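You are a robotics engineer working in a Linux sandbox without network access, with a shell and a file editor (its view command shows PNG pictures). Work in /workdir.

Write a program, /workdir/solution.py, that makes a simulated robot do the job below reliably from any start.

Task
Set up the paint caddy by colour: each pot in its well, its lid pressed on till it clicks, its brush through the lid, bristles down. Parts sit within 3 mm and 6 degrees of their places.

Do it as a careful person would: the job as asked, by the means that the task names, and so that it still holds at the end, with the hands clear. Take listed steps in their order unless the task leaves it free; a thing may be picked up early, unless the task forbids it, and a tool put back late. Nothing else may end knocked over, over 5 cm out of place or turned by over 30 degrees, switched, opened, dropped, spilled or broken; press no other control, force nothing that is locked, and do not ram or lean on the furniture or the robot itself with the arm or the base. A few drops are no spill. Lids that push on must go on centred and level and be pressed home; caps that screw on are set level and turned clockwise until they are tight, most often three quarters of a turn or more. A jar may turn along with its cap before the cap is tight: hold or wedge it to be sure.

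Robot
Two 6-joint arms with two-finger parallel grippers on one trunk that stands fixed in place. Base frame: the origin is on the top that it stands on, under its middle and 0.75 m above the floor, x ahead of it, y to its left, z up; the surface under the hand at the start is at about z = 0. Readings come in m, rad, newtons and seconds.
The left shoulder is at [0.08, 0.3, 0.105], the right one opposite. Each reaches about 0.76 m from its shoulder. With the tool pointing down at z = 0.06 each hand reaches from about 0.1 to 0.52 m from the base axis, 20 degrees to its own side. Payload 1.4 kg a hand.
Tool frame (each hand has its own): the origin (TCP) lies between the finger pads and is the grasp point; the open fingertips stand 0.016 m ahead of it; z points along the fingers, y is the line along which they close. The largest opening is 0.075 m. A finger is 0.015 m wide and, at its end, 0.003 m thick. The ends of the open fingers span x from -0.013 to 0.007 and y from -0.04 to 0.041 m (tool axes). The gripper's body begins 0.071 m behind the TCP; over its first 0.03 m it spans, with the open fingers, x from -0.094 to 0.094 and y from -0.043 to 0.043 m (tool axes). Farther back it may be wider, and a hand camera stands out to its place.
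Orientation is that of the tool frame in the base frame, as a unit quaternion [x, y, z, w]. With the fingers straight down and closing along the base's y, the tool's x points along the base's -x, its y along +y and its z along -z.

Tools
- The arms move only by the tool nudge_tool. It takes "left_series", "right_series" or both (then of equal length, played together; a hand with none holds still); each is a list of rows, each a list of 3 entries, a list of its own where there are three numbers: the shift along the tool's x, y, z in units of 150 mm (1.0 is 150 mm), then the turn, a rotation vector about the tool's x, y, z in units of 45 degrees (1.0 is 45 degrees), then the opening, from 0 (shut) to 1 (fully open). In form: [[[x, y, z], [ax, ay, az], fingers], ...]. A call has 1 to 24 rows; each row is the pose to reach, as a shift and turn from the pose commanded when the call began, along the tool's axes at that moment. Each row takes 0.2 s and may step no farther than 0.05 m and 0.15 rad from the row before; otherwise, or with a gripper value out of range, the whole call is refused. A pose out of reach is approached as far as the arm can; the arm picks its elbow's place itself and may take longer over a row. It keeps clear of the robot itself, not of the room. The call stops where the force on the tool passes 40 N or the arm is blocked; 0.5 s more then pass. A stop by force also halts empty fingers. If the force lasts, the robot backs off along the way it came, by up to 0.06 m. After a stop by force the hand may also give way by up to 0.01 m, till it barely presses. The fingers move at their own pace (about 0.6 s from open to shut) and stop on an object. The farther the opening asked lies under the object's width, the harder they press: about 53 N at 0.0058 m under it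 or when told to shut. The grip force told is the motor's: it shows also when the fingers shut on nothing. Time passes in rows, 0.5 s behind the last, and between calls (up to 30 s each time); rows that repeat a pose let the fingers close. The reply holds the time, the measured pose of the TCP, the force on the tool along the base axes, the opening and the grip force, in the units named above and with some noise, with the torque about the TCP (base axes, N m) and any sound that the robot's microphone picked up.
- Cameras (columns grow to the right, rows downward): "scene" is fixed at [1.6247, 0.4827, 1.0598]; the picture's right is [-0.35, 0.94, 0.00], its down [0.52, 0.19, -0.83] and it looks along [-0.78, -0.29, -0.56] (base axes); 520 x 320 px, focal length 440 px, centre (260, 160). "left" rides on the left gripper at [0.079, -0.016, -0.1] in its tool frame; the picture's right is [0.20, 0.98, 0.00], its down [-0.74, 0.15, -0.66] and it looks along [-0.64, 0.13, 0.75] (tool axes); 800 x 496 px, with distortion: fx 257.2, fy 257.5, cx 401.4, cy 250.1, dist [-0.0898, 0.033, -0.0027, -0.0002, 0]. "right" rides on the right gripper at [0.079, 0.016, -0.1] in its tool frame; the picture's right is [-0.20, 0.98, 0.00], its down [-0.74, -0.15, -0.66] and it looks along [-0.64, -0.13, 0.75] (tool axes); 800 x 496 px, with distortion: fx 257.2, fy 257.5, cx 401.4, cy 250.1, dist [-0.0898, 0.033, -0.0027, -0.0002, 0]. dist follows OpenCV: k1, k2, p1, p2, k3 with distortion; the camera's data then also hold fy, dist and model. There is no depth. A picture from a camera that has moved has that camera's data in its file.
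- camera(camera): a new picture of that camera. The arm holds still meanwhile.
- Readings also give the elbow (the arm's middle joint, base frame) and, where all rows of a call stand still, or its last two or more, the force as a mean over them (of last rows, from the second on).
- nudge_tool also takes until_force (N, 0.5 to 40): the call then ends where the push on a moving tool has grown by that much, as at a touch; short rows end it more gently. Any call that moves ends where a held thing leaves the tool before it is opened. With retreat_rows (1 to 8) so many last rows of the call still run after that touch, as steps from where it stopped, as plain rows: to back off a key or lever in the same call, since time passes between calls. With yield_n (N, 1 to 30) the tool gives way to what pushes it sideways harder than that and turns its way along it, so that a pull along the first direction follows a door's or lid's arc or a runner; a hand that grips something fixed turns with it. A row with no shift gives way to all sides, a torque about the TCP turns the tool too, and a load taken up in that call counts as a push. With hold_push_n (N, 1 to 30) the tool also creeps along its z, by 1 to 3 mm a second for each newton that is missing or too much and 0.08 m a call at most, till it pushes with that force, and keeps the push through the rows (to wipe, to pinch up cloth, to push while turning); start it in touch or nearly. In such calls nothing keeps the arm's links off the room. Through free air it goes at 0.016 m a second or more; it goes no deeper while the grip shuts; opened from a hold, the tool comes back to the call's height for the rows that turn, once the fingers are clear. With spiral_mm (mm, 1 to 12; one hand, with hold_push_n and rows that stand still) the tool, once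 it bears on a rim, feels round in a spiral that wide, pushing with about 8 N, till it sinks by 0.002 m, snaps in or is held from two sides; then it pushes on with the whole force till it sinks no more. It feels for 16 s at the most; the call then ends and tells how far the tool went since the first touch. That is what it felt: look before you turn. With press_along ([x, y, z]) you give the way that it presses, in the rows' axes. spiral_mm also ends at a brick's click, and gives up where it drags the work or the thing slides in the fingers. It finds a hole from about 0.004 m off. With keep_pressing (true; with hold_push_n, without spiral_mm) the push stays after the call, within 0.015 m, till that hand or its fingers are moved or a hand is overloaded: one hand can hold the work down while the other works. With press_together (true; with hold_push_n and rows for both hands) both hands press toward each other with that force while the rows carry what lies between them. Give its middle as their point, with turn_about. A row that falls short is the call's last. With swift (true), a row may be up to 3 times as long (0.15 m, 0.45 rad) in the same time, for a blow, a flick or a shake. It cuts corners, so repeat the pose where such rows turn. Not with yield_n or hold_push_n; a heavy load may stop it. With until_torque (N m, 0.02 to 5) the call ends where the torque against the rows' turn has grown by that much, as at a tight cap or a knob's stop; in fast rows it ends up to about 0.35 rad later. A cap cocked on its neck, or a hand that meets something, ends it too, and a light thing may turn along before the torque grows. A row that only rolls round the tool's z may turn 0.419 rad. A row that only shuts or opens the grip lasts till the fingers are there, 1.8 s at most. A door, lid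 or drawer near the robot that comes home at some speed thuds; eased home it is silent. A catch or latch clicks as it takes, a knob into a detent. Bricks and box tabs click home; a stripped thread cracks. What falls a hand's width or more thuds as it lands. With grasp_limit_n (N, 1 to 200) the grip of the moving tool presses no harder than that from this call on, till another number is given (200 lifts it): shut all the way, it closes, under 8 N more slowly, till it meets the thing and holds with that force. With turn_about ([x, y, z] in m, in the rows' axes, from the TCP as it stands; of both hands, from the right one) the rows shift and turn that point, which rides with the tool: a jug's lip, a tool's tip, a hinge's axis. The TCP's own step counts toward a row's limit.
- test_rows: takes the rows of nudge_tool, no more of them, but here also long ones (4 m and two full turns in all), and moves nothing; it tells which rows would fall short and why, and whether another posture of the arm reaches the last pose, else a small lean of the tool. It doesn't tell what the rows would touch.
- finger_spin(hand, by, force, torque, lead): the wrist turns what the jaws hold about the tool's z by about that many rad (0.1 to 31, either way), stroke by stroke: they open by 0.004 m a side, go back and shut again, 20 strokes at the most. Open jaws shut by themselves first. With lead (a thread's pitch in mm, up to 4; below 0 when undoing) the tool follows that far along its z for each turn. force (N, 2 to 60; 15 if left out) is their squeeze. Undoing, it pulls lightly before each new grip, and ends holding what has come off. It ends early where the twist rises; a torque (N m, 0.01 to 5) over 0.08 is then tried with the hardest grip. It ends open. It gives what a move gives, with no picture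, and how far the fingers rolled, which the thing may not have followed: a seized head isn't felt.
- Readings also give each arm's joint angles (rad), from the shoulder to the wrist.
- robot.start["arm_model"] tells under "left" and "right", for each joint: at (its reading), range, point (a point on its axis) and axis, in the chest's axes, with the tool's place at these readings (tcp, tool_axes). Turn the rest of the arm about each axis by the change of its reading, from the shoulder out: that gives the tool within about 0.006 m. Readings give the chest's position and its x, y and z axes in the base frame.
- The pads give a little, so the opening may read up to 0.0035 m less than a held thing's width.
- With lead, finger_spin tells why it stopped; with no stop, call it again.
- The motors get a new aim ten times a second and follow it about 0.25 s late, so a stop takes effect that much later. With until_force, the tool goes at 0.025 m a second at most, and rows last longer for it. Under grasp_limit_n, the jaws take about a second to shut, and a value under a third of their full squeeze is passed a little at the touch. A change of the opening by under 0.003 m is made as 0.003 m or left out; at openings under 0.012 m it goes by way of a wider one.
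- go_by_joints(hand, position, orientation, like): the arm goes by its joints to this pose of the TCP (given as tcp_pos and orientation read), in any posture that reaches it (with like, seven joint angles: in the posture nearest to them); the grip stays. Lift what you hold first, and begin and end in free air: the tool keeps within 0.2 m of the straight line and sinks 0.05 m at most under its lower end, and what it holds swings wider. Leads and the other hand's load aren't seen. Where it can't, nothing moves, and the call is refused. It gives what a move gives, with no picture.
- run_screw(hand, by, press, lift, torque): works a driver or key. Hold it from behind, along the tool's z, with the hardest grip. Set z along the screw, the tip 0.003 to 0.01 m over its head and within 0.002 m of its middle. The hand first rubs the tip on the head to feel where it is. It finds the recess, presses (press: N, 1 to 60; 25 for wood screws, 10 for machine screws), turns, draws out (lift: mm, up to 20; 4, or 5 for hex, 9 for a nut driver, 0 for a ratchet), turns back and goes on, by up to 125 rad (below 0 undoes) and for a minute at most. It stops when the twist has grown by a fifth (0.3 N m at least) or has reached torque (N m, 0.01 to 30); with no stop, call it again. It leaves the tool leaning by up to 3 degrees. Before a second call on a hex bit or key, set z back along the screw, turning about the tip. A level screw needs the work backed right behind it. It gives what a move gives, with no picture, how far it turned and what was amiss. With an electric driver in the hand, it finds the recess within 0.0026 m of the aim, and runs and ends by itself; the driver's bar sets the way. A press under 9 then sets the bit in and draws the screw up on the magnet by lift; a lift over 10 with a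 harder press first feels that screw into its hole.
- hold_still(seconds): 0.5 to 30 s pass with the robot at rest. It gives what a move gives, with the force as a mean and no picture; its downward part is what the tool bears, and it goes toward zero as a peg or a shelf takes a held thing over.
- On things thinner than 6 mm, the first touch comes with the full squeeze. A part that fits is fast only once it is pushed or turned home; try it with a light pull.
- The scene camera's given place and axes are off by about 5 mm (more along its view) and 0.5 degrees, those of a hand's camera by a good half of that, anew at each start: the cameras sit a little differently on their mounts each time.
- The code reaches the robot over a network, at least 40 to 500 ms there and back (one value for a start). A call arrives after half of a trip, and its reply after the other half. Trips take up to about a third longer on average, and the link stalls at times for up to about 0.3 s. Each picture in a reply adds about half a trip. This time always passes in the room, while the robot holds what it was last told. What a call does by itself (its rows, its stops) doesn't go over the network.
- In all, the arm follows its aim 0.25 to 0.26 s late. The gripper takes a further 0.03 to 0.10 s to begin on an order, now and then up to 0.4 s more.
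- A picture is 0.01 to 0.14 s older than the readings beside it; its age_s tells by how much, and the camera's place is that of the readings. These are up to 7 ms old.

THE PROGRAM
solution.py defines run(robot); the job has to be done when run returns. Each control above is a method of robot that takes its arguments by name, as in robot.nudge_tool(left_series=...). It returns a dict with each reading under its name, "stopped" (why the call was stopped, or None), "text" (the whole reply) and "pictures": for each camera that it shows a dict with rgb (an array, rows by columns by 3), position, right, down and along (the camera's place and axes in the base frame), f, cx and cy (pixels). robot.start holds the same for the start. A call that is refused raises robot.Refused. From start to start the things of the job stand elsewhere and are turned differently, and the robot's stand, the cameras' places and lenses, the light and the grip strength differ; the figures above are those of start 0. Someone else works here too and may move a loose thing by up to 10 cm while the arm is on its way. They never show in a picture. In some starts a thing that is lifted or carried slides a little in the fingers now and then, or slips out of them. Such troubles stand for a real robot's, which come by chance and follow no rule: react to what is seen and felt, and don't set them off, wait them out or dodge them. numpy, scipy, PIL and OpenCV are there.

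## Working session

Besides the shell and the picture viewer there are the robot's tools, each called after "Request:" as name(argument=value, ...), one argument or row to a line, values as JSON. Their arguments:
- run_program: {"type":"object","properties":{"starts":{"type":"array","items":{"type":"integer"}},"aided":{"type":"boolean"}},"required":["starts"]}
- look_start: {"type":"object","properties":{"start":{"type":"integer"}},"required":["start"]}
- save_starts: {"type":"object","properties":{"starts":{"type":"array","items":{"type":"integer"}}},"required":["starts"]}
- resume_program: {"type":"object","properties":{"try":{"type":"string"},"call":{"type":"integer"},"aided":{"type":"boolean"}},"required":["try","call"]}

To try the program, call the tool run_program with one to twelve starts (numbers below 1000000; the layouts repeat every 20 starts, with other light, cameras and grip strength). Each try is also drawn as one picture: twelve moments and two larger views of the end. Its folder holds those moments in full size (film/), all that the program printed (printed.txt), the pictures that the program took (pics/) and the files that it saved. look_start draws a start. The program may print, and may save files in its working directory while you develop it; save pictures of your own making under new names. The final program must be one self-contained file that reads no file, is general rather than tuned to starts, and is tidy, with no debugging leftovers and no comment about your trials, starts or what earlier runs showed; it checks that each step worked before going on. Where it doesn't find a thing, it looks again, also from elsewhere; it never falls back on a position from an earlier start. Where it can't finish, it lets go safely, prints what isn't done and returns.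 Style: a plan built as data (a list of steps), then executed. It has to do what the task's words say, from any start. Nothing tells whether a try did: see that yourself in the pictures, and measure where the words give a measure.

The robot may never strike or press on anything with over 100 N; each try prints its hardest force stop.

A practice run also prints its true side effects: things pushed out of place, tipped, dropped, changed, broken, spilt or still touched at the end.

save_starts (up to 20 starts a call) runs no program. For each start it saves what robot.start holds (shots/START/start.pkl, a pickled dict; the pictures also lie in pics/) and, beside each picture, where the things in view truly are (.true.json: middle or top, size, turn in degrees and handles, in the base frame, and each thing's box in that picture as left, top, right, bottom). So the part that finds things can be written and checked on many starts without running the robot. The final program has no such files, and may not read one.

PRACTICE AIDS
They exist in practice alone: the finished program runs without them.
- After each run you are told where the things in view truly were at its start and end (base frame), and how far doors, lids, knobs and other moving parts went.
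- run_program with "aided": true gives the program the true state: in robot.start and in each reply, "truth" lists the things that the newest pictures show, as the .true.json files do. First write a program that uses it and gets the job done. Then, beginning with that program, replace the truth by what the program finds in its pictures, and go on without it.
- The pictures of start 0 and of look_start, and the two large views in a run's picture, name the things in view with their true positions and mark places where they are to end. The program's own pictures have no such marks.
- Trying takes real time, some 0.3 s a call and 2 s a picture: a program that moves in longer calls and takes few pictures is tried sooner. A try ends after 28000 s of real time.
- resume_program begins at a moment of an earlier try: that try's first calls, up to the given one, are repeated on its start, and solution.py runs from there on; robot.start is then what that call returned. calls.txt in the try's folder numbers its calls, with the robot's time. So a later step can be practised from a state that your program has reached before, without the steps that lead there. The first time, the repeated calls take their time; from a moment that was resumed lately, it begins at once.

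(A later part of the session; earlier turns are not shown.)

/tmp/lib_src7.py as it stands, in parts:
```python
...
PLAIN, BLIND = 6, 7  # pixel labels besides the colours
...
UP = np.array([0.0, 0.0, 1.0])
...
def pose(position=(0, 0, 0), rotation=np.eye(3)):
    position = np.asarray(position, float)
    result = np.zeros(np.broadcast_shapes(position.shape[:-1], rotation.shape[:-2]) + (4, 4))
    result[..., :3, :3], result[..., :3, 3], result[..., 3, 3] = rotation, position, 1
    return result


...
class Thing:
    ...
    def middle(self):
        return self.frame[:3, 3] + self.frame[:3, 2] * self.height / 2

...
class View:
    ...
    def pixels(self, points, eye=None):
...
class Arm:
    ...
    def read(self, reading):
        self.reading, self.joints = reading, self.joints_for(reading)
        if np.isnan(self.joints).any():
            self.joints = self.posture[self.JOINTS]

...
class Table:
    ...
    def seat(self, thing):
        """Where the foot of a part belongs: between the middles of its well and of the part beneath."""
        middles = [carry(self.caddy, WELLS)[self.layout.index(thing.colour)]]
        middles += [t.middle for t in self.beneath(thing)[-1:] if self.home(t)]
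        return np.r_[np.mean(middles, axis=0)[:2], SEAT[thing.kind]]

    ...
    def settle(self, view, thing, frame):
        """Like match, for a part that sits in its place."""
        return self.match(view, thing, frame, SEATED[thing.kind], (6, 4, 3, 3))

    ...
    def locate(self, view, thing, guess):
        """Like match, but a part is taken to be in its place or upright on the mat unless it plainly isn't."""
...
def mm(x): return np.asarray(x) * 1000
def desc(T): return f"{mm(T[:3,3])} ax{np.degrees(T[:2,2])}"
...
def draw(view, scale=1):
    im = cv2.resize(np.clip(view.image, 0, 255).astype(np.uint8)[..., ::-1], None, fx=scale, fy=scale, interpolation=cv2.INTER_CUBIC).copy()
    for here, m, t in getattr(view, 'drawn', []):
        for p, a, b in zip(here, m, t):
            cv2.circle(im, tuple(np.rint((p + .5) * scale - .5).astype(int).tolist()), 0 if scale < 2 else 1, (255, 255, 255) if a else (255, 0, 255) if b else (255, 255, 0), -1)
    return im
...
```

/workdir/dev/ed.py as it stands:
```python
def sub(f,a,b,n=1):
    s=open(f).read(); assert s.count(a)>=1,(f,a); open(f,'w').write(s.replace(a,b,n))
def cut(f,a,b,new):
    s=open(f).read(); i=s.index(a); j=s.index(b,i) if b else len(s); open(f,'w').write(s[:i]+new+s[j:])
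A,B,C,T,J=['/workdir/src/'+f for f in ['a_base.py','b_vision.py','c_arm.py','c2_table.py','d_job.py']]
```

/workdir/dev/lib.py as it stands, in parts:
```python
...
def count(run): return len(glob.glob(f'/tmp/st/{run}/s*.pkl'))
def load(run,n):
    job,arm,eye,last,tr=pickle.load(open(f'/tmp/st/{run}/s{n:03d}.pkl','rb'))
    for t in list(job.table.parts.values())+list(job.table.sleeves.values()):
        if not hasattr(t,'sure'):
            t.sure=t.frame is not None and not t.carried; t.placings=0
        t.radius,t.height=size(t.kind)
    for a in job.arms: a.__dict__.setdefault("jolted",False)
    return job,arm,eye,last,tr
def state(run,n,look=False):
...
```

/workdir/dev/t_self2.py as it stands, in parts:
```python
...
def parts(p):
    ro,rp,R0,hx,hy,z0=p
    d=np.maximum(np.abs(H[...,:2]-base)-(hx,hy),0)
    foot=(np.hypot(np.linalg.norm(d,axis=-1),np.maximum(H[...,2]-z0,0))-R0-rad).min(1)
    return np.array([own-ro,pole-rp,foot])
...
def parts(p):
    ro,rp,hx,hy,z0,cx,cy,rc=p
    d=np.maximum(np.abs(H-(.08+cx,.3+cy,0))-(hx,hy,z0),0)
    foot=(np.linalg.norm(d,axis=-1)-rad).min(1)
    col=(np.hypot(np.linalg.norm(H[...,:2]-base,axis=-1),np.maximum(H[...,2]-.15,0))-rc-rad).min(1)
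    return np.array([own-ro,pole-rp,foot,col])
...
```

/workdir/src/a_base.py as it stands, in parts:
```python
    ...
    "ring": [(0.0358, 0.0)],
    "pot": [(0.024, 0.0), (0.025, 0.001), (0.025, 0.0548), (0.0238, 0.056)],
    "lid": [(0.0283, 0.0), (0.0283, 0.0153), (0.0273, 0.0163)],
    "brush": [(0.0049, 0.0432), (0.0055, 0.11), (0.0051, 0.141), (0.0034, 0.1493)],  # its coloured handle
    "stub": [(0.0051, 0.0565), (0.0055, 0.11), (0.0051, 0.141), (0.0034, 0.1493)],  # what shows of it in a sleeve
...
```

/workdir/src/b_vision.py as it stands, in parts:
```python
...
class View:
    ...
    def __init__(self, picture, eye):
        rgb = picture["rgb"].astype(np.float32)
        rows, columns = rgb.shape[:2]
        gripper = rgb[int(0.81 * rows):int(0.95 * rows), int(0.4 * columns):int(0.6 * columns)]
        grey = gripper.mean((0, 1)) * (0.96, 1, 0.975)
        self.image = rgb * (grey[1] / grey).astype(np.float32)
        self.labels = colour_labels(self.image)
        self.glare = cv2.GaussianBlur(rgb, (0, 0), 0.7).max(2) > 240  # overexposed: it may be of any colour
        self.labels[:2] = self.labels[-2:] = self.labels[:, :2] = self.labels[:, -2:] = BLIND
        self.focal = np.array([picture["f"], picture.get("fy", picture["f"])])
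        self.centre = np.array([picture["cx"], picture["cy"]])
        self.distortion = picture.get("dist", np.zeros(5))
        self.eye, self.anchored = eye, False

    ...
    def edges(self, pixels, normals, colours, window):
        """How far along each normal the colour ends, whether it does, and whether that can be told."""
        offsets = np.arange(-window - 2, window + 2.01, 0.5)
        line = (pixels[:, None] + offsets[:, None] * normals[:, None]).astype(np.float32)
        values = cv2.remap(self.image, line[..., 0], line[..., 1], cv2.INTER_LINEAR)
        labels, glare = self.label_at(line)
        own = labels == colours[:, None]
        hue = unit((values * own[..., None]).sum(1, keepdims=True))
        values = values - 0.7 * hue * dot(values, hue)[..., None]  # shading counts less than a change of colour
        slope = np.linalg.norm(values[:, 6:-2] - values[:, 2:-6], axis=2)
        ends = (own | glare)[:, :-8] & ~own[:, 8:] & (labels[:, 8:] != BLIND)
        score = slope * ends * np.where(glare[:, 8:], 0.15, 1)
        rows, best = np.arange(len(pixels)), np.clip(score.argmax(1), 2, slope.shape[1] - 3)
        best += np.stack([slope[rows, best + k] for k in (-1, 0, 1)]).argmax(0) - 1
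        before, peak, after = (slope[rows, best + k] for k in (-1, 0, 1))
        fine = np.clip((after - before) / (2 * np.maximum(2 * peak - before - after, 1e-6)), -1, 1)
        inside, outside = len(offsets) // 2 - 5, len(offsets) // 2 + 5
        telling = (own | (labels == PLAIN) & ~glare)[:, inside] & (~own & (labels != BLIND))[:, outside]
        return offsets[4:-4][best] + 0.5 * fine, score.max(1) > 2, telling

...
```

```bash
cd /workdir && cat dev/t_lean.py; cat dev/lib.py; cat dev/sum.sh; grep -n "yellow brush" runs/015_start113/dbg.txt | cut -c1-200 | head -70
```

```text
exec(open('/workdir/dev/t_err.py').read().split("if __name__")[0])
for run in sys.argv[1:]:
   prev=None
   for n in range(11,count(run)+1):
    job,arm,eye,last,tr=load(run,n)
    was,prev=prev,arm.held and (arm.held.kind,arm.held.colour)
    if run=='13_30' and n in (65,66,68,70,79): was=('brush','purple')
    if arm.held or not was or was[0]!='brush': continue
    job,arm,v=state(run,n,'only'); T=job.table; t=T.parts[was]
    f,fit=T.locate(v,t,pose(T.seat(t))); T.record(t,f)
    x=min((x for x in tr if 'brush' in x['name']),key=lambda x:distance(np.array(x['centre']),t.middle))
    M=to_true(T); w=carry(M@T.caddy,WELLS)[T.layout.index(t.colour)]
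    ends=np.outer([0,t.height],UP)
    print(run,n,t,v.anchored,fit,'lean %.1f true %d'%(lean(f),x['tilt']),'err',err(T,t,f,arm),'ends',mm(distance(carry(t.frame,ends),T.seat(t)+ends)),'true mid off %.1f'%mm(distance(w[:2],np.array(x['centre'][:2]))),'HOME' if T.home(t) else 'redo')
import pickle,time,sys,json,glob,os,io,contextlib
_src=''.join(open(os.environ.get('SRC','/workdir/src')+'/'+f).read() for f in ['a_base.py','b_vision.py','c_arm.py','c2_table.py','d_job.py'])
_p=f'/tmp/lib_src{os.getpid()%10}.py'; open(_p,'w').write(_src+open('/workdir/dev/shim.py').read())
exec(compile(open(_p).read(),_p,'exec'))
quiet=lambda: contextlib.redirect_stdout(io.StringIO())
def count(run): return len(glob.glob(f'/tmp/st/{run}/s*.pkl'))
def load(run,n):
    job,arm,eye,last,tr=pickle.load(open(f'/tmp/st/{run}/s{n:03d}.pkl','rb'))
    for t in list(job.table.parts.values())+list(job.table.sleeves.values()):
        if not hasattr(t,'sure'):
            t.sure=t.frame is not None and not t.carried; t.placings=0
        t.radius,t.height=size(t.kind)
    for a in job.arms: a.__dict__.setdefault("jolted",False)
    return job,arm,eye,last,tr
def state(run,n,look=False):
    job,arm,eye,last,tr=load(run,n); _STATE['truth']=tr; _STATE['pics']=n
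    v=View(dict(last['meta'],rgb=cv2.imread(last['path'])[...,::-1]),eye)
    if look:
        class R:
            def camera(s,camera): return dict(pictures={camera:dict(last['meta'],rgb=cv2.imread(last['path'])[...,::-1])})
        arm.robot=R()
        with quiet():
            v=job.look(arm)
            if arm.held and look!='only': v.measured=job.table.measure_load(arm,v)
    return job,arm,v
def montage(views,cols=2,scale=2,crop=(150,650,0,350)):
    ims=[]
    for v in views:
        i=draw(v,scale)[crop[2]*scale:crop[3]*scale,crop[0]*scale:crop[1]*scale].copy(); cv2.putText(i,str(v.number),(5,i.shape[0]-8),0,.8,(255,255,255),2); ims.append(i)
    while len(ims)%cols: ims.append(0*ims[0])
    cv2.imwrite('/workdir/v.png',np.vstack([np.hstack(ims[i:i+cols]) for i in range(0,len(ims),cols)]))
#!/bin/bash
# sum.sh RUN: the notable lines
for d in /workdir/runs/$1*; do echo "== $d"; grep -v "   sink\|gap \|sight \|search \| go \|glide\|   turn\|CHECK\|load \|press \|check \|inspect \|hover \|choose .*\]$\| pick \|heard: snap\|mount\| spot \|left [-0-9.]* [a-z]* [a-z]* $\|True home True" $d/dbg.txt | cut -c1-${2:-150}; grep relay $d/dbg.txt | cut -c1-150; done
48:[34 p13 73s] search yellow brush [ 248. -152.    9.] [0.  0.  0.  1.  1.  1.  0.  0.  0.  1.  0.5 1.  0.8] -> [ 247.5 -152.3    9. ] ax[0. 0.] <88 s0.81 c1.00>
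574:[432 p72 574s] choose yellow brush [ 247.5 -152.3    9. ] ax[0. 0.] right cost 5.6 tilt 30.0 yaw 75.0  [ 432.  -211.9   21. ]
577:[434 p73 579s] pick yellow brush [ 246.8 -151.6    9. ] ax[ 0. -0.] change [ 1.5 -0.1 -0.  -0.7  0.5 -0.1] hand off [-4.2 -9.4 -3.4  4.9  3.6 64.9]
590:[445 p74 594s] load yellow brush <60 s0.92 c0.56> swell -0.10 slip [-1.3  0.3  0.7  0.3 -0.3  0.4]
591:[445 p74 594s] hover yellow brush [-6.4  4.5 97.1] ax[ 0.6 -0.4] 
593:[447 p75 596s] near yellow brush [-4.1  3.9 74.6] ax[ 1.3 -0.1] 
603:[456 p76 603s] pause yellow brush [ 0.4 -0.8 23.1] ax[0.1 0.2] 
609:[461 p76 608s] left -0.2 yellow brush 
612:[464 p77 610s] check yellow brush [ 2.2 -0.8 -0. ] ax[-2.6  1.6] <47 s0.94 c0.65>
613:[464 p77 610s] placed yellow brush True home False 
615:[464 p77 610s] choose yellow brush [ 434.2 -212.6   21. ] ax[-2.6  1.6] right cost 5.0 tilt 30.0 yaw 15.0  [ 432.  -211.9   21. ]
618:[466 p78 614s] check yellow brush [-2.9 -1.7  0.2] ax[3.7 2.5] <48 s0.96 c0.65>
619:[466 p78 614s] pick yellow brush [ 429.1 -213.5   21.2] ax[3.7 2.5] change [-15.1 110.5  -1.9   9.3   1.1   0.5] hand off [  8.1 -96.3 -18.6  -7.6  -4.8  61.3]
622:[467 p78 616s] choose yellow brush [ 429.1 -213.5   21.2] ax[3.7 2.5] right cost 5.1 tilt 35.0 yaw 15.0  [ 432.  -211.9   21. ]
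625:[469 p79 618s] check yellow brush [ 2.2 -1.2 -0. ] ax[-2.7  1.8] <43 s0.86 c0.65>
626:[469 p79 618s] pick yellow brush [ 434.3 -213.1   21. ] ax[-2.7  1.8] change [  12.9 -113.     2.    -9.6   -1.2   -0.6] hand off [-18.1 117.4 -10.6   5.   -0.1  65.8]
629:[470 p79 620s] choose yellow brush [ 434.3 -213.1   21. ] ax[-2.7  1.8] right cost 5.0 tilt 30.0 yaw 15.0  [ 432.  -211.9   21. ]
632:[472 p80 622s] check yellow brush [-0.8 -0.7  0. ] ax[1.2 1.9] <53 s0.96 c0.71>
633:[472 p80 622s] pick yellow brush [ 431.2 -212.6   21. ] ax[1.2 1.9] change [-1.8 68.1 -1.1  5.8  0.8  0.5] hand off [  4.2 -52.   -5.3  -5.4  -1.   60.7]
655:[491 p81 638s] load yellow brush <58 s0.89 c0.56> swell -0.09 slip [-1.8  0.4  1.   0.5 -0.2  0.6]
656:[491 p81 638s] hover yellow brush [ 0.8  0.9 97.1] ax[-0.3  0.1] 
658:[493 p82 640s] near yellow brush [-2.6 -0.3 74.1] ax[1.3 0.6] 
668:[502 p83 648s] pause yellow brush [-0.  -0.6 21.7] ax[-0.2  0.2] 
674:[507 p83 652s] left 0.4 yellow brush 
677:[510 p84 655s] check yellow brush [ 1.9  0.1 -0.1] ax[-2.4 -0.4] <43 s0.83 c0.68>
678:[510 p84 655s] placed yellow brush True home False 
680:[510 p84 655s] choose yellow brush [ 434.  -211.7   20.9] ax[-2.4 -0.4] right cost 5.0 tilt 30.0 yaw 15.0  [ 432.  -211.9   21. ]
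683:[512 p85 658s] check yellow brush [-2.5 -0.1  0.1] ax[3.2 0. ] <53 s0.96 c0.71>
684:[512 p85 658s] pick yellow brush [ 429.5 -211.9   21.1] ax[3.2 0. ] change [-6.7 98.1  0.2  8.4  0.7  0.5] hand off [  3.7 -79.4  -3.4  -8.   -1.3  60.6]
687:[513 p85 660s] choose yellow brush [ 429.5 -211.9   21.1] ax[3.2 0. ] right cost 5.1 tilt 35.0 yaw 7.0  [ 432.  -211.9   21. ]
690:[515 p86 662s] check yellow brush [ 2.   0.2 -0.1] ax[-2.5 -0.2] <42 s0.72 c0.75>
691:[515 p86 662s] pick yellow brush [ 434.1 -211.7   20.9] ax[-2.5 -0.2] change [   4.2 -100.3   -0.1   -8.5   -0.3   -0.7] hand off [ 5.7 98.8  2.4  6.5 -0.7 69.6]
958:[719 p117 876s] choose yellow brush [ 434.1 -211.7   20.9] ax[-2.5 -0.2] right cost 5.0 tilt 30.0 yaw 15.0  [ 432.  -211.9   21. ]
961:[721 p118 880s] check yellow brush [-2.8  0.6  0.1] ax[ 3.5 -0.4] <47 s0.94 c0.65>
962:[721 p118 880s] pick yellow brush [ 429.3 -211.3   21.1] ax[ 3.5 -0.4] change [  3.2 104.9   0.3   8.9  -0.    0.6] hand off [  -3.2 -109.8   -5.9  -12.8    0.1   67.9]
965:[722 p118 882s] choose yellow brush [ 429.3 -211.3   21.1] ax[ 3.5 -0.4] right cost 5.2 tilt 35.0 yaw 0.0  [ 432.  -211.9   21. ]
968:[724 p119 884s] check yellow brush [ 1.9 -0.6 -0.1] ax[-2.4  0.4] <47 s0.80 c0.77>
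969:[724 p119 884s] pick yellow brush [ 433.9 -212.4   20.9] ax[-2.4  0.4] change [ -14.  -103.2    0.1   -8.8    0.7   -0.7] hand off [18.7 99.3  8.6  7.1 -2.2 66.5]
972:[725 p119 886s] choose yellow brush [ 433.9 -212.4   20.9] ax[-2.4  0.4] right cost 5.0 tilt 30.0 yaw 15.0  [ 432.  -211.9   21. ]
975:[727 p120 888s] check yellow brush [-1.4  0.2  0. ] ax[ 1.9 -0.3] <51 s1.00 c0.66>
976:[727 p120 888s] pick yellow brush [ 430.7 -211.7   21. ] ax[ 1.9 -0.3] change [12.6 75.6  0.   6.6 -0.9  0.5] hand off [-17.7 -61.6 -10.6  -8.    2.   60.7]
998:[746 p121 905s] load yellow brush <59 s0.89 c0.57> swell -0.13 slip [-5.2  0.   2.9  0.1 -0.3  0.2]
999:[746 p121 905s] hover yellow brush [ 0.6  0.5 95.4] ax[-0.1 -0.9] 
1001:[748 p122 906s] near yellow brush [-2.7  0.3 73.9] ax[ 1.4 -0.2] 
1013:[759 p123 915s] pause yellow brush [-0.4 -0.3 20.4] ax[-0.2  0.1] 
1017:[762 p123 918s] left 0.6 yellow brush 
1020:[765 p124 921s] check yellow brush [ 3.   0.5 -0. ] ax[-3.8 -0.1] <60 s1.00 c0.77>
1021:[765 p124 921s] placed yellow brush True home False 
1023:[765 p124 921s] choose yellow brush [ 435.1 -211.4   21. ] ax[-3.8 -0.1] right cost 5.0 tilt 30.0 yaw 15.0  [ 432.  -211.9   21. ]
1026:[767 p125 924s] check yellow brush [3.2 0.6 0.1] ax[-3.6 -0.3] <59 s1.00 c0.77>
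1027:[767 p125 924s] pick yellow brush [ 435.2 -211.2   21.1] ax[-3.6 -0.3] change [ 3.   2.7  0.1  0.5 -0.2  0.1] hand off [-10.2   9.5  -7.5  -1.1   1.3  61.6]
1049:[786 p126 940s] load yellow brush <61 s0.91 c0.58> swell -0.10 slip [ 2.2  1.1 -1.3  1.2 -0.1  1.4]
1050:[786 p126 940s] hover yellow brush [-0.4  0.8 95.2] ax[-0.5  0.2] 
1052:[788 p127 942s] near yellow brush [-3.2 -0.6 73.5] ax[1.2 0.6] 
1064:[799 p128 951s] pause yellow brush [-0.6 -0.1 21.1] ax[0. 0.] 
1069:[803 p128 955s] left 0.1 yellow brush 
1072:[806 p129 958s] check yellow brush [ 1.3 -0.1 -0.1] ax[-1.6 -0.5] <42 s0.76 c0.71>
1073:[806 p129 958s] placed yellow brush True home True 
1079:[808 p130 960s] verify yellow brush <10 s1.00 c0.13>
```

```bash
cd /workdir && export OMP_NUM_THREADS=1 && cat > dev/t_y.py <<'EOF'
exec(open('/workdir/dev/t_err.py').read().split("if __name__")[0])
run=sys.argv[1]; col=sys.argv[2]; ims=[]
for n in map(int,sys.argv[3:]):
    job,arm,v=state(run,n,'only'); T=job.table; t=T.parts['brush',col]
    f,fit=T.locate(v,t,pose(T.seat(t)))
    v.drawn=[]; f,fit=T.settle(v,t,f)
    print(n,desc(pose(-T.seat(t))@f),fit,v.swell)
    c=v.pixels((T.seat(t)+UP*.105)[None])[0].astype(int); s=5
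    im=draw(v,s); x0,y0=max(c[0]-40,0),max(c[1]-70,0)
    ims.append(im[y0*s:(y0+140)*s,x0*s:(x0+80)*s])
cv2.imwrite('v.png',np.hstack(ims))
EOF
python3 dev/t_y.py 15_113 yellow 77 78 79 80
```

```text
77 [ 2.3 -0.2 -0.1] ax[-2.6  1.3] <45 s0.79 c0.74> -0.36418402439119535
78 [-3.1 -1.5  0.1] ax[3.9 2.4] <51 s0.96 c0.69> -0.15190265515639068
79 [ 2.2 -0.6 -0.1] ax[-2.7  1.4] <42 s0.82 c0.66> -0.3271761212514258
80 [-2.  -0.7  0. ] ax[2.7 2. ] <50 s1.00 c0.65> -0.20114622251707265
```

View /workdir/v.png

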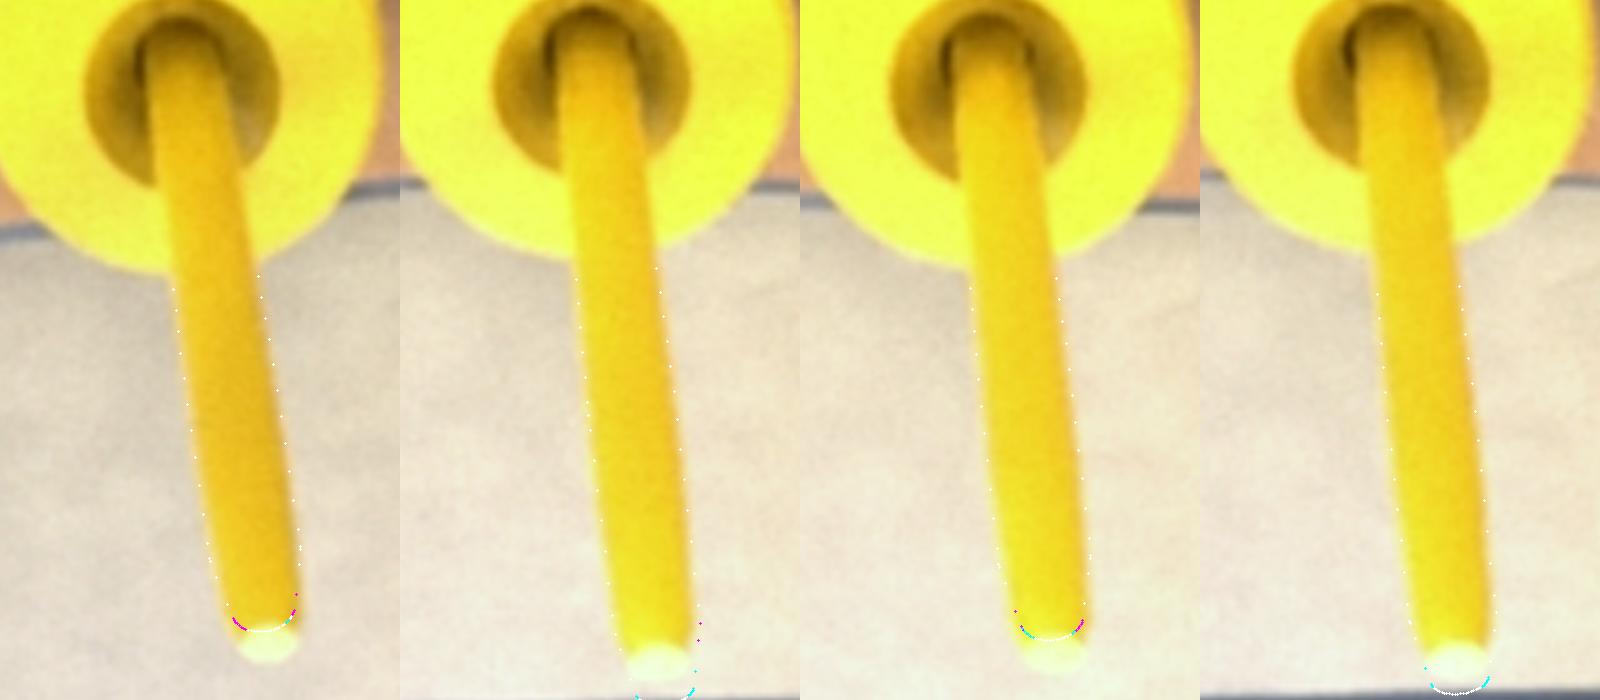

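```bash
cd /workdir && export OMP_NUM_THREADS=1 && cat > dev/t_y2.py <<'EOF'
exec(open('/workdir/dev/t_err.py').read().split("if __name__")[0])
col=sys.argv[1]; ims=[]
for run in sys.argv[2:]:
   prev=None
   for n in range(11,count(run)+1):
    job,arm,eye,last,tr=load(run,n)
    was,prev=prev,arm.held and (arm.held.kind,arm.held.colour)
    if arm.held or was!=('brush',col): continue
    job,arm,v=state(run,n,'only'); T=job.table; t=T.parts['brush',col]
    f,fit=T.locate(v,t,pose(T.seat(t)))
    v.drawn=[]; f,fit=T.settle(v,t,f)
    raw=cv2.imread(last['path'])[...,::-1]
    c=v.pixels((T.seat(t)+UP*.1493)[None])[0].astype(int); s=5
    print(run,n,desc(pose(-T.seat(t))@f),fit,'tip',raw[c[1]-2,c[0]],'bg',raw[c[1],c[0]+14])
    im=draw(v,s); x0,y0=max(c[0]-20,0),max(c[1]-25,0)
    im=im[y0*s:(y0+45)*s,x0*s:(x0+40)*s].copy(); cv2.putText(im,f'{run} {n}',(3,215),0,.6,(0,0,0),2); ims.append(im)
while len(ims)%8: ims.append(0*ims[0])
cv2.imwrite('v.png',np.vstack([np.hstack(ims[i:i+8]) for i in range(0,len(ims),8)]))
EOF
ls /tmp/st; python3 dev/t_y2.py yellow $(ls /tmp/st | grep '^1[345]_')
```

```text
10_1
10_11
10_6
12_13
12_18
12_5
12_9
13_28
13_30
13_32
13_34
13_35
13_36
13_37
13_39
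14_22
14_24
14_27
14_30
14_35
14_41
14_46
14_58
15_100
15_103
15_105
15_108
15_109
15_110
15_111
15_112
15_113
15_114
15_116
15_119
9_0
9_3
13_28 53 [ 0.2 -0.6 -0.1] ax[-0.1 -0.2] <59 s1.00 c0.77> tip [228 184  51] bg [184 162 124]
13_30 54 [ 0.4 -0.6 -0.2] ax[-0.  -0.3] <61 s1.00 c0.79> tip [187 154  22] bg [170 160 121]
13_32 54 [ 0.2 -0.7 -0.2] ax[0.1 0.2] <60 s1.00 c0.78> tip [235 198  43] bg [186 173 133]
13_34 54 [ 0.4 -0.5 -0.1] ax[-0.1 -0.2] <61 s1.00 c0.79> tip [228 185  50] bg [192 167 130]
13_36 52 [ 0.7 -0.8 -0.1] ax[-0.5 -0.2] <61 s1.00 c0.79> tip [235 194  52] bg [183 163 126]
13_37 54 [ 0.5 -0.2 -0.1] ax[-0.5 -0.1] <59 s1.00 c0.77> tip [228 213  78] bg [185 178 143]
13_39 55 [ 1.2 -0.3 -0.1] ax[-1.9  1.3] <59 s1.00 c0.77> tip [255 237 178] bg [255 243 198]
13_39 58 [-0.8  1.  -0.1] ax[ 0.7 -0. ] <59 s0.97 c0.79> tip [251 231  55] bg [235 212 172]
14_22 66 [ 0.4 -0.5 -0.2] ax[-0.2 -0.2] <61 s1.00 c0.79> tip [232 191  40] bg [201 178 143]
14_24 68 [ 0.6 -0.2 -0.2] ax[-0.3 -0.5] <61 s1.00 c0.79> tip [207 168  30] bg [171 157 114]
14_27 66 [ 0.2  0.5 -0.1] ax[-0.2 -0.5] <61 s1.00 c0.78> tip [255 239 103] bg [226 214 178]
14_30 104 [ 0.4 -0.6 -0.1] ax[-0.  -0.2] <61 s1.00 c0.79> tip [200 168  34] bg [169 160 124]
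14_35 68 [ 0.3 -0.6 -0.1] ax[-0.2 -0.3] <59 s1.00 c0.77> tip [222 189  48] bg [193 179 139]
14_41 66 [ 0.2 -0.1 -0.1] ax[-0.1 -0.6] <60 s0.98 c0.79> tip [214 189  72] bg [183 176 142]
14_46 68 [ 0.2 -0.9 -0.1] ax[ 0.  -0.3] <59 s1.00 c0.77> tip [255 242 124] bg [210 207 184]
14_58 100 [-0.2  1.  -0.1] ax[ 0.4 -0.4] <55 s0.93 c0.77> tip [233 195  54] bg [113  89  60]
15_100 66 [ 0.5 -0.2 -0.1] ax[-0.4 -0.3] <60 s1.00 c0.78> tip [232 195  66] bg [177 166 129]
15_103 73 [ 0.5 -0.9 -0.2] ax[-0.1 -0.1] <61 s1.00 c0.79> tip [217 186  72] bg [175 157 122]
15_105 66 [-0.4  0.6 -0.1] ax[ 0.7 -0.1] <61 s1.00 c0.79> tip [209 175  42] bg [195 185 162]
15_108 66 [ 0.3 -0.5 -0.1] ax[ 0.1 -0.3] <62 s1.00 c0.79> tip [214 182  43] bg [177 168 133]
15_109 67 [ 0.2 -0.1 -0.2] ax[-0.2 -0.2] <59 s1.00 c0.77> tip [201 189  91] bg [150 149 119]
15_110 68 [ 1.1  0.1 -0.2] ax[-0.9 -0.6] <61 s1.00 c0.79> tip [236 198  39] bg [185 170 131]
15_111 66 [-0.2 -0.3 -0.1] ax[ 0.4 -0.4] <61 s1.00 c0.79> tip [245 218 106] bg [210 190 154]
15_112 66 [ 0.4  1.2 -0.1] ax[-0.8 -0.5] <61 s1.00 c0.79> tip [255 232  93] bg [223 197 149]
15_113 77 [ 2.3 -0.2 -0.1] ax[-2.6  1.3] <45 s0.79 c0.74> tip [255 223 129] bg [249 227 180]
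15_113 84 [ 2.  -0.  -0.1] ax[-2.4 -0.3] <40 s0.80 c0.65> tip [255 244  85] bg [252 225 185]
15_113 124 [ 3.1  0.7 -0.1] ax[-3.8 -0.2] <58 s1.00 c0.74> tip [253 233 178] bg [249 225 190]
15_113 129 [ 1.3 -0.4 -0.1] ax[-1.6 -0.3] <42 s0.79 c0.69> tip [255 254 146] bg [255 231 191]
15_114 68 [ 0.4 -0.8 -0.1] ax[-0.  -0.2] <62 s1.00 c0.79> tip [240 203  44] bg [202 189 151]
15_116 67 [-0.1 -1.  -0.2] ax[ 0.6 -0.2] <60 s1.00 c0.78> tip [239 204  49] bg [224 209 166]
15_119 67 [ 0.1 -0.8 -0.2] ax[ 0.2 -0.1] <59 s1.00 c0.77> tip [255 206  44] bg [223 188 140]
```

View /workdir/v.png

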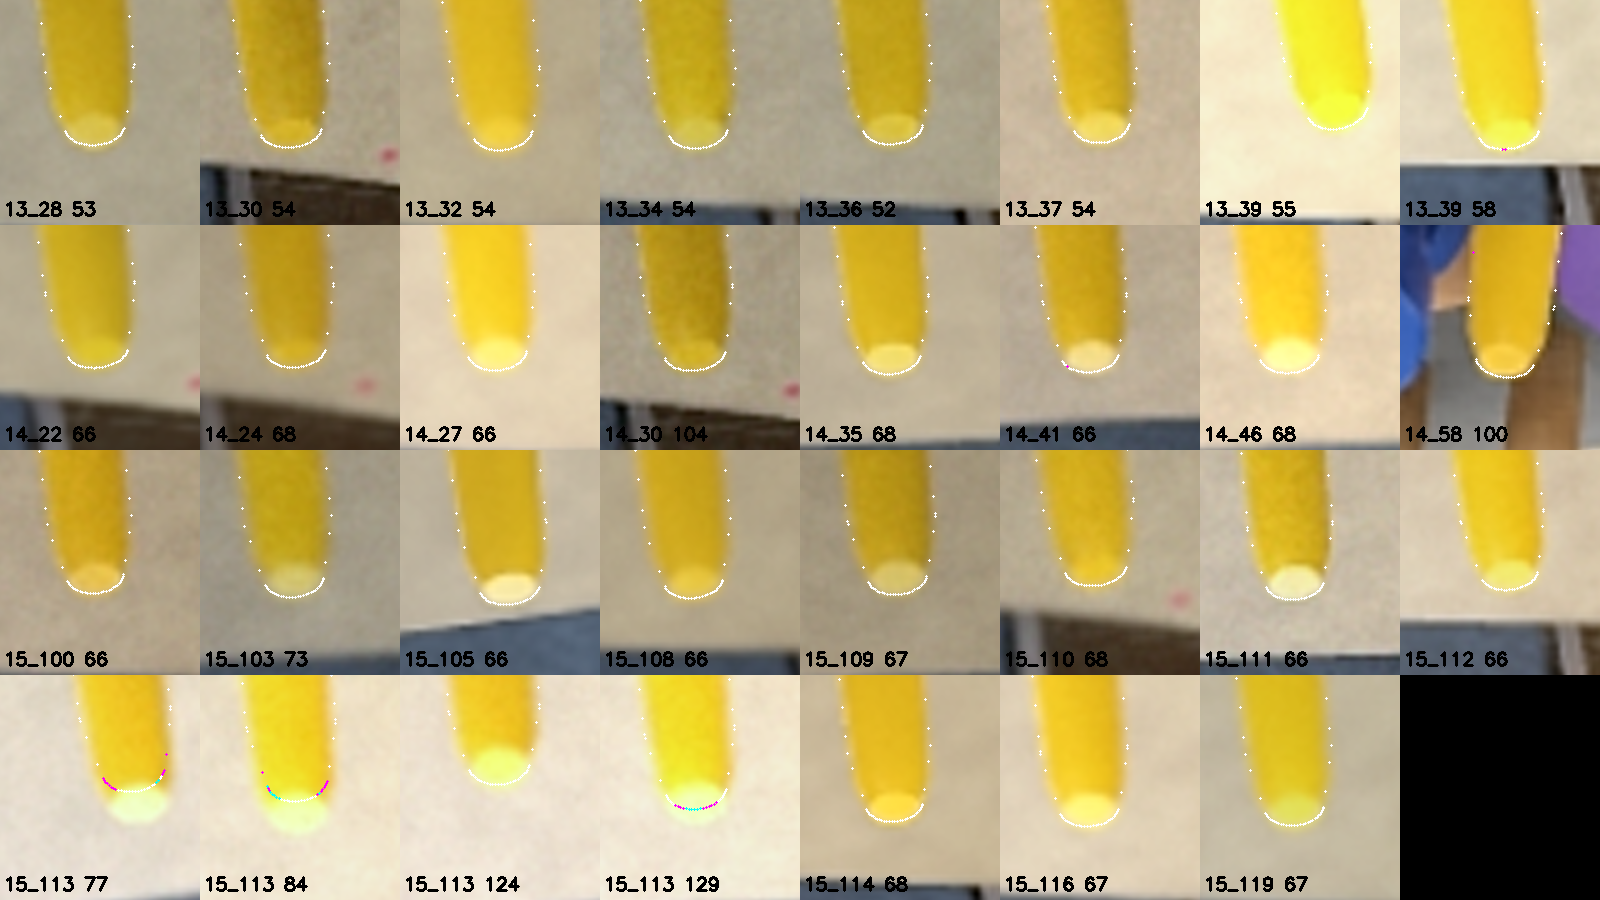

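```bash
cd /workdir && export OMP_NUM_THREADS=1 && rm -rf /tmp/src_old && cp -r src /tmp/src_old && python3 - <<'EOF'
exec(open('dev/ed.py').read())
sub(A,'"pot": [(0.024, 0.0), (0.025, 0.001), (0.025, 0.0548), (0.0238, 0.056)]','"pot": [(0.0236, 0.0), (0.0246, 0.001), (0.0246, 0.0548), (0.0234, 0.056)]')
sub(A,'"lid": [(0.0283, 0.0), (0.0283, 0.0153), (0.0273, 0.0163)]','"lid": [(0.0284, 0.0), (0.0284, 0.0153), (0.0274, 0.0163)]')
sub(A,'"brush": [(0.0049, 0.0432)','"brush": [(0.0049, 0.0422)')
sub(B,"""        self.glare = cv2.GaussianBlur(rgb, (0, 0), 0.7).max(2) > 240  # overexposed: it may be of any colour
""","""        clipped = (cv2.GaussianBlur(rgb, (0, 0), 0.7) > 240).sum(2)
        self.glare = clipped > (self.labels == PLAIN)  # overexposed: it may be of any colour
""")
EOF
python3 dev/t_y.py 15_113 yellow 77 78 79 80 ; python3 dev/t_y.py 15_113 yellow 84 85 86 118 119 120 124 129
```

```text
77 [-0.6 -0.4 -0.1] ax[0.9 1.5] <59 s1.00 c0.78> -0.29948803140300245
78 [ 1.8 -0.8 -0.1] ax[-2.1  1.6] <41 s0.69 c0.78> -0.31934786214894484
79 [-0.7  0.5 -0.1] ax[0.8 1.1] <56 s0.95 c0.78> -0.2660670066053604
80 [-2.5 -0.5  0. ] ax[3.  1.8] <57 s1.00 c0.75> -0.19447182505738034
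84 [-0.4  0.7 -0.1] ax[ 0.7 -0.5] <59 s1.00 c0.77> -0.3120767785899455
85 [-0.9  0.  -0.1] ax[ 1.2 -0.2] <49 s1.00 c0.64> -0.2941744480938702
86 [ 2.1  0.2 -0.2] ax[-2.5 -0.2] <42 s0.72 c0.76> -0.38470190274002886
118 [-0.9 -0.1 -0.1] ax[ 1.3 -0.1] <52 s1.00 c0.68> -0.3040393973684815
119 [-1.   0.4 -0.1] ax[ 1.3 -0.4] <60 s0.98 c0.79> -0.30399397454820026
120 [-1.5 -0.1 -0. ] ax[ 2.1 -0.1] <56 s1.00 c0.73> -0.2700094770087545
124 [ 3.   0.5 -0.1] ax[-3.6 -0.2] <58 s1.00 c0.75> -0.37498313837004105
129 [ 0.7 -0.4 -0.2] ax[-0.6 -0.2] <59 s1.00 c0.77> -0.38791600604698556
```

```bash
cd /workdir && export OMP_NUM_THREADS=1 && for w in 0.08 0.04; do rm -rf /tmp/src_t; cp -r src /tmp/src_t; sed -i "s/np.where(glare\[:, 8:\], 0.15, 1)/np.where(glare[:, 8:], $w, 1)/" /tmp/src_t/b_vision.py; echo $w; SRC=/tmp/src_t python3 dev/t_y.py 15_113 yellow 77 78 79 80 84 85 86 118 119 120 124 129; done; for th in 245 250; do rm -rf /tmp/src_t; cp -r src /tmp/src_t; sed -i "s/0.7) > 240).sum(2)/0.7) > $th).sum(2)/" /tmp/src_t/b_vision.py; echo $th; SRC=/tmp/src_t python3 dev/t_y.py 15_113 yellow 77 78 79 80 84 85 86 118 119 120 124 129; done
```

```text
0.08
77 [-0.6 -0.4 -0.1] ax[0.9 1.5] <59 s1.00 c0.78> -0.29948803140300245
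78 [-1.5 -0.4  0. ] ax[2.2 1.7] <36 s1.00 c0.47> -0.3089247145581299
79 [ 0.  -0.2 -0.1] ax[0.1 1.5] <43 s0.98 c0.58> -0.3129474774532092
80 [-2.5 -0.6  0. ] ax[2.9 1.9] <54 s1.00 c0.71> -0.1930322896907392
84 [-0.4  0.7 -0.1] ax[ 0.7 -0.5] <59 s1.00 c0.77> -0.3120767785899455
85 [-0.9  0.  -0.1] ax[ 1.2 -0.2] <49 s1.00 c0.64> -0.2941744480938702
86 [ 2.1  0.2 -0.2] ax[-2.5 -0.2] <41 s0.72 c0.75> -0.39610381303321057
118 [-0.7 -0.1 -0.1] ax[ 1.1 -0.1] <52 s1.00 c0.68> -0.30343704433109236
119 [-0.9  0.3 -0.1] ax[ 1.3 -0.4] <60 s0.98 c0.79> -0.29852065462149185
120 [-1.5 -0.1 -0. ] ax[ 2.1 -0.1] <56 s1.00 c0.73> -0.2700094770087545
124 [ 3.   0.5 -0.1] ax[-3.6 -0.2] <58 s1.00 c0.75> -0.37498313837004105
129 [ 0.7 -0.4 -0.2] ax[-0.6 -0.2] <59 s1.00 c0.77> -0.38791600604698556
0.04
77 [-0.6 -0.4 -0.1] ax[0.9 1.5] <59 s1.00 c0.78> -0.29948803140300245
78 [-1.3 -0.5  0. ] ax[2.  1.7] <40 s1.00 c0.53> -0.31237091709074066
79 [-0.  -0.3 -0.1] ax[0.2 1.5] <35 s0.85 c0.54> -0.3073821762261419
80 [-2.5 -0.6  0. ] ax[2.9 1.9] <54 s1.00 c0.71> -0.1930322896907392
84 [-0.4  0.7 -0.1] ax[ 0.7 -0.5] <59 s1.00 c0.77> -0.3120767785899455
85 [-0.9  0.  -0.1] ax[ 1.2 -0.2] <49 s1.00 c0.64> -0.2941744480938702
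86 [ 2.1  0.2 -0.2] ax[-2.5 -0.2] <42 s0.74 c0.75> -0.38193592357132466
118 [-0.7 -0.1 -0.1] ax[ 1.2 -0.1] <51 s1.00 c0.66> -0.3058804291052463
119 [-0.9  0.3 -0.1] ax[ 1.3 -0.4] <60 s0.98 c0.79> -0.29852065462149185
120 [-1.5 -0.1 -0. ] ax[ 2.1 -0.1] <56 s1.00 c0.73> -0.2700094770087545
124 [ 3.   0.5 -0.1] ax[-3.6 -0.2] <58 s1.00 c0.75> -0.37498313837004105
129 [ 0.7 -0.4 -0.2] ax[-0.6 -0.2] <59 s1.00 c0.77> -0.38791600604698556
245
77 [-0.6 -0.4 -0.1] ax[0.8 1.5] <59 s1.00 c0.78> -0.30495700333278886
78 [-1.2 -0.3 -0.1] ax[1.5 1.6] <51 s1.00 c0.67> -0.27976072754957426
79 [-0.5  0.3 -0.1] ax[0.7 1.2] <56 s0.95 c0.78> -0.255500578818843
80 [-2.2 -0.3  0. ] ax[2.7 1.7] <59 s0.97 c0.79> -0.18776453186691905
84 [-0.4  0.7 -0.1] ax[ 0.7 -0.5] <59 s1.00 c0.77> -0.3198503022229246
85 [-0.8  0.  -0.1] ax[ 1.2 -0.2] <52 s1.00 c0.68> -0.28759623455209904
86 [ 2.1  0.3 -0.2] ax[-2.5 -0.3] <42 s0.72 c0.76> -0.3978221469120018
118 [-0.9 -0.1 -0.1] ax[ 1.2 -0.1] <55 s1.00 c0.71> -0.29674696122831057
119 [-1.   0.4 -0.1] ax[ 1.3 -0.4] <60 s0.98 c0.79> -0.303205885432775
120 [-1.4 -0.3 -0. ] ax[ 2. -0.] <56 s1.00 c0.73> -0.2858562972543929
124 [ 3.   0.6 -0.1] ax[-3.6 -0.2] <58 s1.00 c0.75> -0.3745785488707734
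129 [ 0.7 -0.3 -0.2] ax[-0.6 -0.3] <59 s1.00 c0.77> -0.37709576463406336
250
77 [-0.6 -0.4 -0.1] ax[0.8 1.5] <59 s1.00 c0.78> -0.30682099722123285
78 [-0.4 -0.3 -0.1] ax[0.6 1.5] <45 s1.00 c0.59> -0.3141180078432407
79 [-0.4  0.3 -0.1] ax[0.7 1.2] <56 s0.97 c0.76> -0.27581866766274077
80 [-2.1 -0.5 -0. ] ax[2.5 1.8] <59 s0.97 c0.80> -0.23916328353090657
84 [-0.4  0.7 -0.1] ax[ 0.7 -0.5] <59 s1.00 c0.77> -0.31721394643365064
85 [-0.8  0.  -0.1] ax[ 1.2 -0.2] <52 s1.00 c0.68> -0.29111840893096536
86 [ 2.3  0.4 -0.1] ax[-2.6 -0.3] <41 s0.72 c0.75> -0.3865622404777036
118 [-0.8 -0.1 -0.1] ax[ 1.2 -0.1] <61 s1.00 c0.79> -0.2901560329020874
119 [ 2.  -0.3 -0.2] ax[-2.3  0.2] <43 s0.73 c0.77> -0.4177970645268547
120 [-1.4 -0.4 -0.1] ax[1.8 0.1] <59 s1.00 c0.77> -0.2964887329440974
124 [ 3.   0.6 -0.1] ax[-3.6 -0.2] <58 s1.00 c0.75> -0.3745785488707734
129 [ 0.7 -0.3 -0.2] ax[-0.6 -0.3] <59 s1.00 c0.77> -0.37709576463406336
```

```bash
cd /workdir && export OMP_NUM_THREADS=1 && R="14_22 14_24 14_27 14_35 14_41 14_46 14_58 13_36 13_39"; (SRC=/tmp/src_old timeout 570 python3 dev/t_err.py $R > /tmp/e_old.txt 2>&1 &) ; timeout 570 python3 dev/t_err.py $R > /tmp/e_new.txt 2>&1; sleep 5; cat /tmp/e_old.txt; echo; cat /tmp/e_new.txt
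```

```text
   held brush 126 true-mine [-0.1  0.5  1.2  0. ] sd [1.3 0.7 1.6 0. ] max 5.5
   held lid 68 true-mine [0.1 0.3 0.5 0. ] sd [0.7 0.4 0.6 0. ] max 1.9
   held pot 96 true-mine [ 0.1  0.  -0.   0. ] sd [0.6 0.4 0.5 0. ] max 1.5
   seated brush 63 true-mine [ 0.1  0.   0.4 99.1] sd [0.8 0.5 0.  2.3] max 1.9
   seated lid 36 true-mine [ 0.4  0.1  0.  98.3] sd [0.4 0.3 0.2 5.1] max 1.3
   seated pot 55 true-mine [-0.1 -0.1  0.1 83.1] sd [0.5 0.6 0.2 7.6] max 1.7
```

```bash
cd /workdir && cat dev/t_survey.py; cat dev/t_verify.py; cat dev/t_final.py
```

```text
"""t_survey.py RUN_START...: redo the survey's searches with the current code"""
exec(open('/workdir/dev/t_err.py').read().split("if __name__")[0])
class End(BaseException): pass
for name in sys.argv[1:]:
    run=glob.glob("/workdir/runs/%03d_start%s"%(int(name.split("_")[0]),name.split("_")[1]))[0]
    start,log=pickle.load(open(run+'/log.pkl','rb'))
    pics=sorted((f for f in glob.glob(run+'/pics/*.png') if not os.path.basename(f).startswith('000')),key=lambda f:int(os.path.basename(f).split('_')[0]))
    cams=[l[2] for l in log if l[0]=='camera']
    class Robot:
        class Refused(Exception): pass
        def __init__(s): s.start=start; s.p=0
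        def camera(s,camera):
            r=dict(cams[s.p]); 
            if camera not in r['pictures']: raise End
            r['pictures']={c:dict(p,rgb=cv2.imread(pics[s.p])[...,::-1]) for c,p in r['pictures'].items()}; s.p+=1; return r
    Arm.take_up=lambda a:None; Arm.glide=lambda a,g:None; Job.travel=lambda *a:None; Job.find=lambda *a:None
    job=Job(Robot())
    try:
        with quiet(): job.survey()
    except End: print('diverged')
    T=job.table; M=to_true(T); tr={}
    for c in cams[:job.robot.p]:
        for x in c.get('truth') or []: tr[x['name'],tuple(x['centre'])]=x
    out=[]
    for k in KINDS:
        row=[]
        for c in COLOURS:
            t=T.parts[k,c]
            if t.frame is None: row.append('  --'); continue
            e=min(distance(np.array(x['centre'])[:2],carry(M,t.middle[None])[0][:2]) for x in tr.values() if k in x['name'])
            row.append('%4.0f'%mm(e))
        out.append(k+''.join(row))
    print(name,job.robot.p,*out,sep='  ')
exec(open('/workdir/dev/lib.py').read())
for run in sys.argv[1:]:
    N=count(run)
    for n in range(N-8,N+1):
        job,arm,eye,last,tr=load(run,n)
        if arm.held or sum(job.table.home(t) for t in job.table.parts.values())<17: continue
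        job,arm,v=state(run,n,True); T=job.table
        out=[]
        for c in COLOURS:
            t=T.parts['brush',c]; fit=T.settle(v,t,pose(T.seat(t)))[1]
            out.append('%s %.2f/%.2f'%(c[0],fit.support,fit.coverage))
        print(run,n,v.anchored,*out,sep='  ')
import pickle,glob,sys,numpy as np
np.set_printoptions(precision=1,suppress=True,linewidth=200)
rows=[]
for d in sorted(sum([glob.glob('runs/%s*'%a) for a in sys.argv[1:]],[])):
    st,log=pickle.load(open(d+'/log.pkl','rb'))
    if not st.get('truth'): continue
    br=np.array([t['centre'] for t in st['truth'] if 'brush' in t['name']])
    sx=br[0,0]; ys=br[:,1]
    yc=(ys.min()+ys.max())/2
    if len(br)<6 and np.ptp(ys)<.24: print(d,'brush missing'); yc=round((yc+(0.025 if abs(ys.min()+.15)<1e-3 and ys.max()<.06 else 0)*-1)/.025)*.025
    xc=.39 if sx<.3 else .26
    wells=np.array([(xc+i*.044,yc+j*.088) for i in(-1,1) for j in(-1,0,1)])
    last={}
    for n,kw,r in log[-12:]:
        for t in r.get('truth') or []:
            c=np.array(t['centre']); k=np.linalg.norm(wells-c[:2],axis=1).argmin()
            if np.linalg.norm(wells[k]-c[:2])<.02: last[t['name'].split()[-1],k]=((c[:2]-wells[k])*1000,t['tilt'])
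    print(d,xc,yc)
    for kind in('pot','lid','brush'):
        print('  %-6s'%kind,'  '.join('(%+.0f %+.0f)%s'%(*last[kind,k][0],'t%d'%last[kind,k][1] if last[kind,k][1] else '  ') if (kind,k) in last else '   ...   ' for k in range(6)))
        for k in range(6):
            if (kind,k) in last and np.abs(last[kind,k][0]).max()<5 and xc>.3: rows.append((kind,k,*last[kind,k][0]))
for kind in('pot','lid','brush'):
    for k in range(6):
        a=np.array([r[2:] for r in rows if r[0]==kind and r[1]==k])
        if len(a): print(kind,k,len(a),a.mean(0),a.std(0))
```

```bash
cd /workdir && sleep 20; cat /tmp/e_old.txt; ps aux | grep t_err | head -3
```

```text
   held brush 127 true-mine [0.2 0.5 2.  0. ] sd [1.3 0.7 1.5 0. ] max 5.3
   held lid 68 true-mine [0.4 0.3 0.3 0. ] sd [0.7 0.4 0.6 0. ] max 1.7
   held pot 96 true-mine [-1.   0.2  0.5  0. ] sd [0.6 0.4 0.5 0. ] max 2.4
   seated brush 63 true-mine [ 0.1  0.   0.4 99.1] sd [0.8 0.5 0.  2.9] max 1.9
   seated lid 36 true-mine [ 0.5  0.1 -0.  98.8] sd [0.4 0.3 0.1 4.6] max 1.4
   seated pot 55 true-mine [-0.1 -0.1  0.2 83.9] sd [0.5 0.4 0.2 7.1] max 1.7
agent     9671  0.0  0.0   4320  2644 ?        S    18:33   0:00 grep t_err
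```

```bash
cd /workdir && export OMP_NUM_THREADS=1 && R="15_113 13_39 14_27 14_46 15_112 15_119 15_111 15_116"; (SRC=/tmp/src_old timeout 570 python3 dev/t_survey.py $R > /tmp/s_old.txt 2>&1 &) ; timeout 570 python3 dev/t_survey.py $R > /tmp/s_new.txt 2>&1; sleep 10; tail -n 12 /tmp/s_old.txt; echo; tail -n 12 /tmp/s_new.txt
```

```text
Traceback (most recent call last):
  File "/workdir/dev/t_survey.py", line 30, in <module>
    e=min(distance(np.array(x['centre'])[:2],carry(M,t.middle[None])[0][:2]) for x in tr.values() if k in x['name'])
ValueError: min() iterable argument is empty

Traceback (most recent call last):
  File "/workdir/dev/t_survey.py", line 30, in <module>
    e=min(distance(np.array(x['centre'])[:2],carry(M,t.middle[None])[0][:2]) for x in tr.values() if k in x['name'])
ValueError: min() iterable argument is empty
```

```bash
cd /workdir && export OMP_NUM_THREADS=1 && python3 - <<'EOF'
exec(open('dev/ed.py').read())
sub('dev/t_survey.py',"            e=min(distance","            if not tr: row.append(' %4.0f'%mm(t.middle[1])); continue\n            e=min(distance")
EOF
R="15_113 13_39 14_27 14_46 15_112 15_119 15_111 15_116"; (SRC=/tmp/src_old timeout 570 python3 dev/t_survey.py $R > /tmp/s_old.txt 2>&1 &) ; timeout 570 python3 dev/t_survey.py $R > /tmp/s_new.txt 2>&1; sleep 15; tail -n 12 /tmp/s_old.txt; echo; tail -n 12 /tmp/s_new.txt
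```

```text
15_113  13  pot  175   56  259   82  100  165  lid -330 -442 -485 -330 -330 -415  brush -201  -51 -152 -251    0 -101
13_39  13  pot   4   1   2   2   1   4  lid   1   1   2   2   1  86  brush   2   1   2   1   2   1
14_27  13  pot  12   2   3   2   2   1  lid   0   1   3   1   1  88  brush   1   3   2   0   3   2
14_46  13  pot   1   2   4   1   2   2  lid   1   1   2   1   1   1  brush   1   3   1   1   4   4
15_112  13  pot  263  164  263  179  179  251  lid -209 -412 -391 -233 -215 -317  brush -101   49  -51 -153   99   -2
15_119  13  pot  306  211  237  131  129  315  lid -280 -366 -369 -281 -258 -366  brush -151    1 -100 -200   52  -50
15_111  13  pot  196  131  285  133  130  219  lid -279 -382 -346 -278 -252 -363  brush -149    2  -96 -200   53  -49
15_116  13  pot  304  128  215  129  129  273  lid -283 -343 -362 -258 -220 -368  brush -151   -0 -100 -201   51  -51

15_113  13  pot  175   58  259   82   99  165  lid -330 -443 -485 -330 -330 -416  brush -201  -51 -152 -251    1 -101
13_39  13  pot   5   0   5   1   1   4  lid   1  --   2   2   1  86  brush   1   1   1   1   2   1
14_27  15  pot  --   2   2   2   2   1  lid   0   1   3   1   1  88  brush   1   3   2   2   4   2
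14_46  13  pot   2   1   3   1   2   2  lid   1   1   2   1   2   0  brush   1   3   1   1   4   4
15_112  13  pot  264  164  264  179  179  254  lid -209 -412 -391 -233 -215 -317  brush -101   49  -51 -152   99   -1
15_119  13  pot  305  211  237  129  128  314  lid -280 -365 -369 -281 -258 -366  brush -151    0 -100 -201   49  -50
15_111  13  pot  196  131  285  133  133  219  lid -279 -382 -346 -278 -252 -363  brush -149    2  -96 -200   53  -49
15_116  13  pot  304  131  215  129  129  269  lid -283 -343 -362 -258 -220 -368  brush -151   -0 -100 -201   51  -51
```

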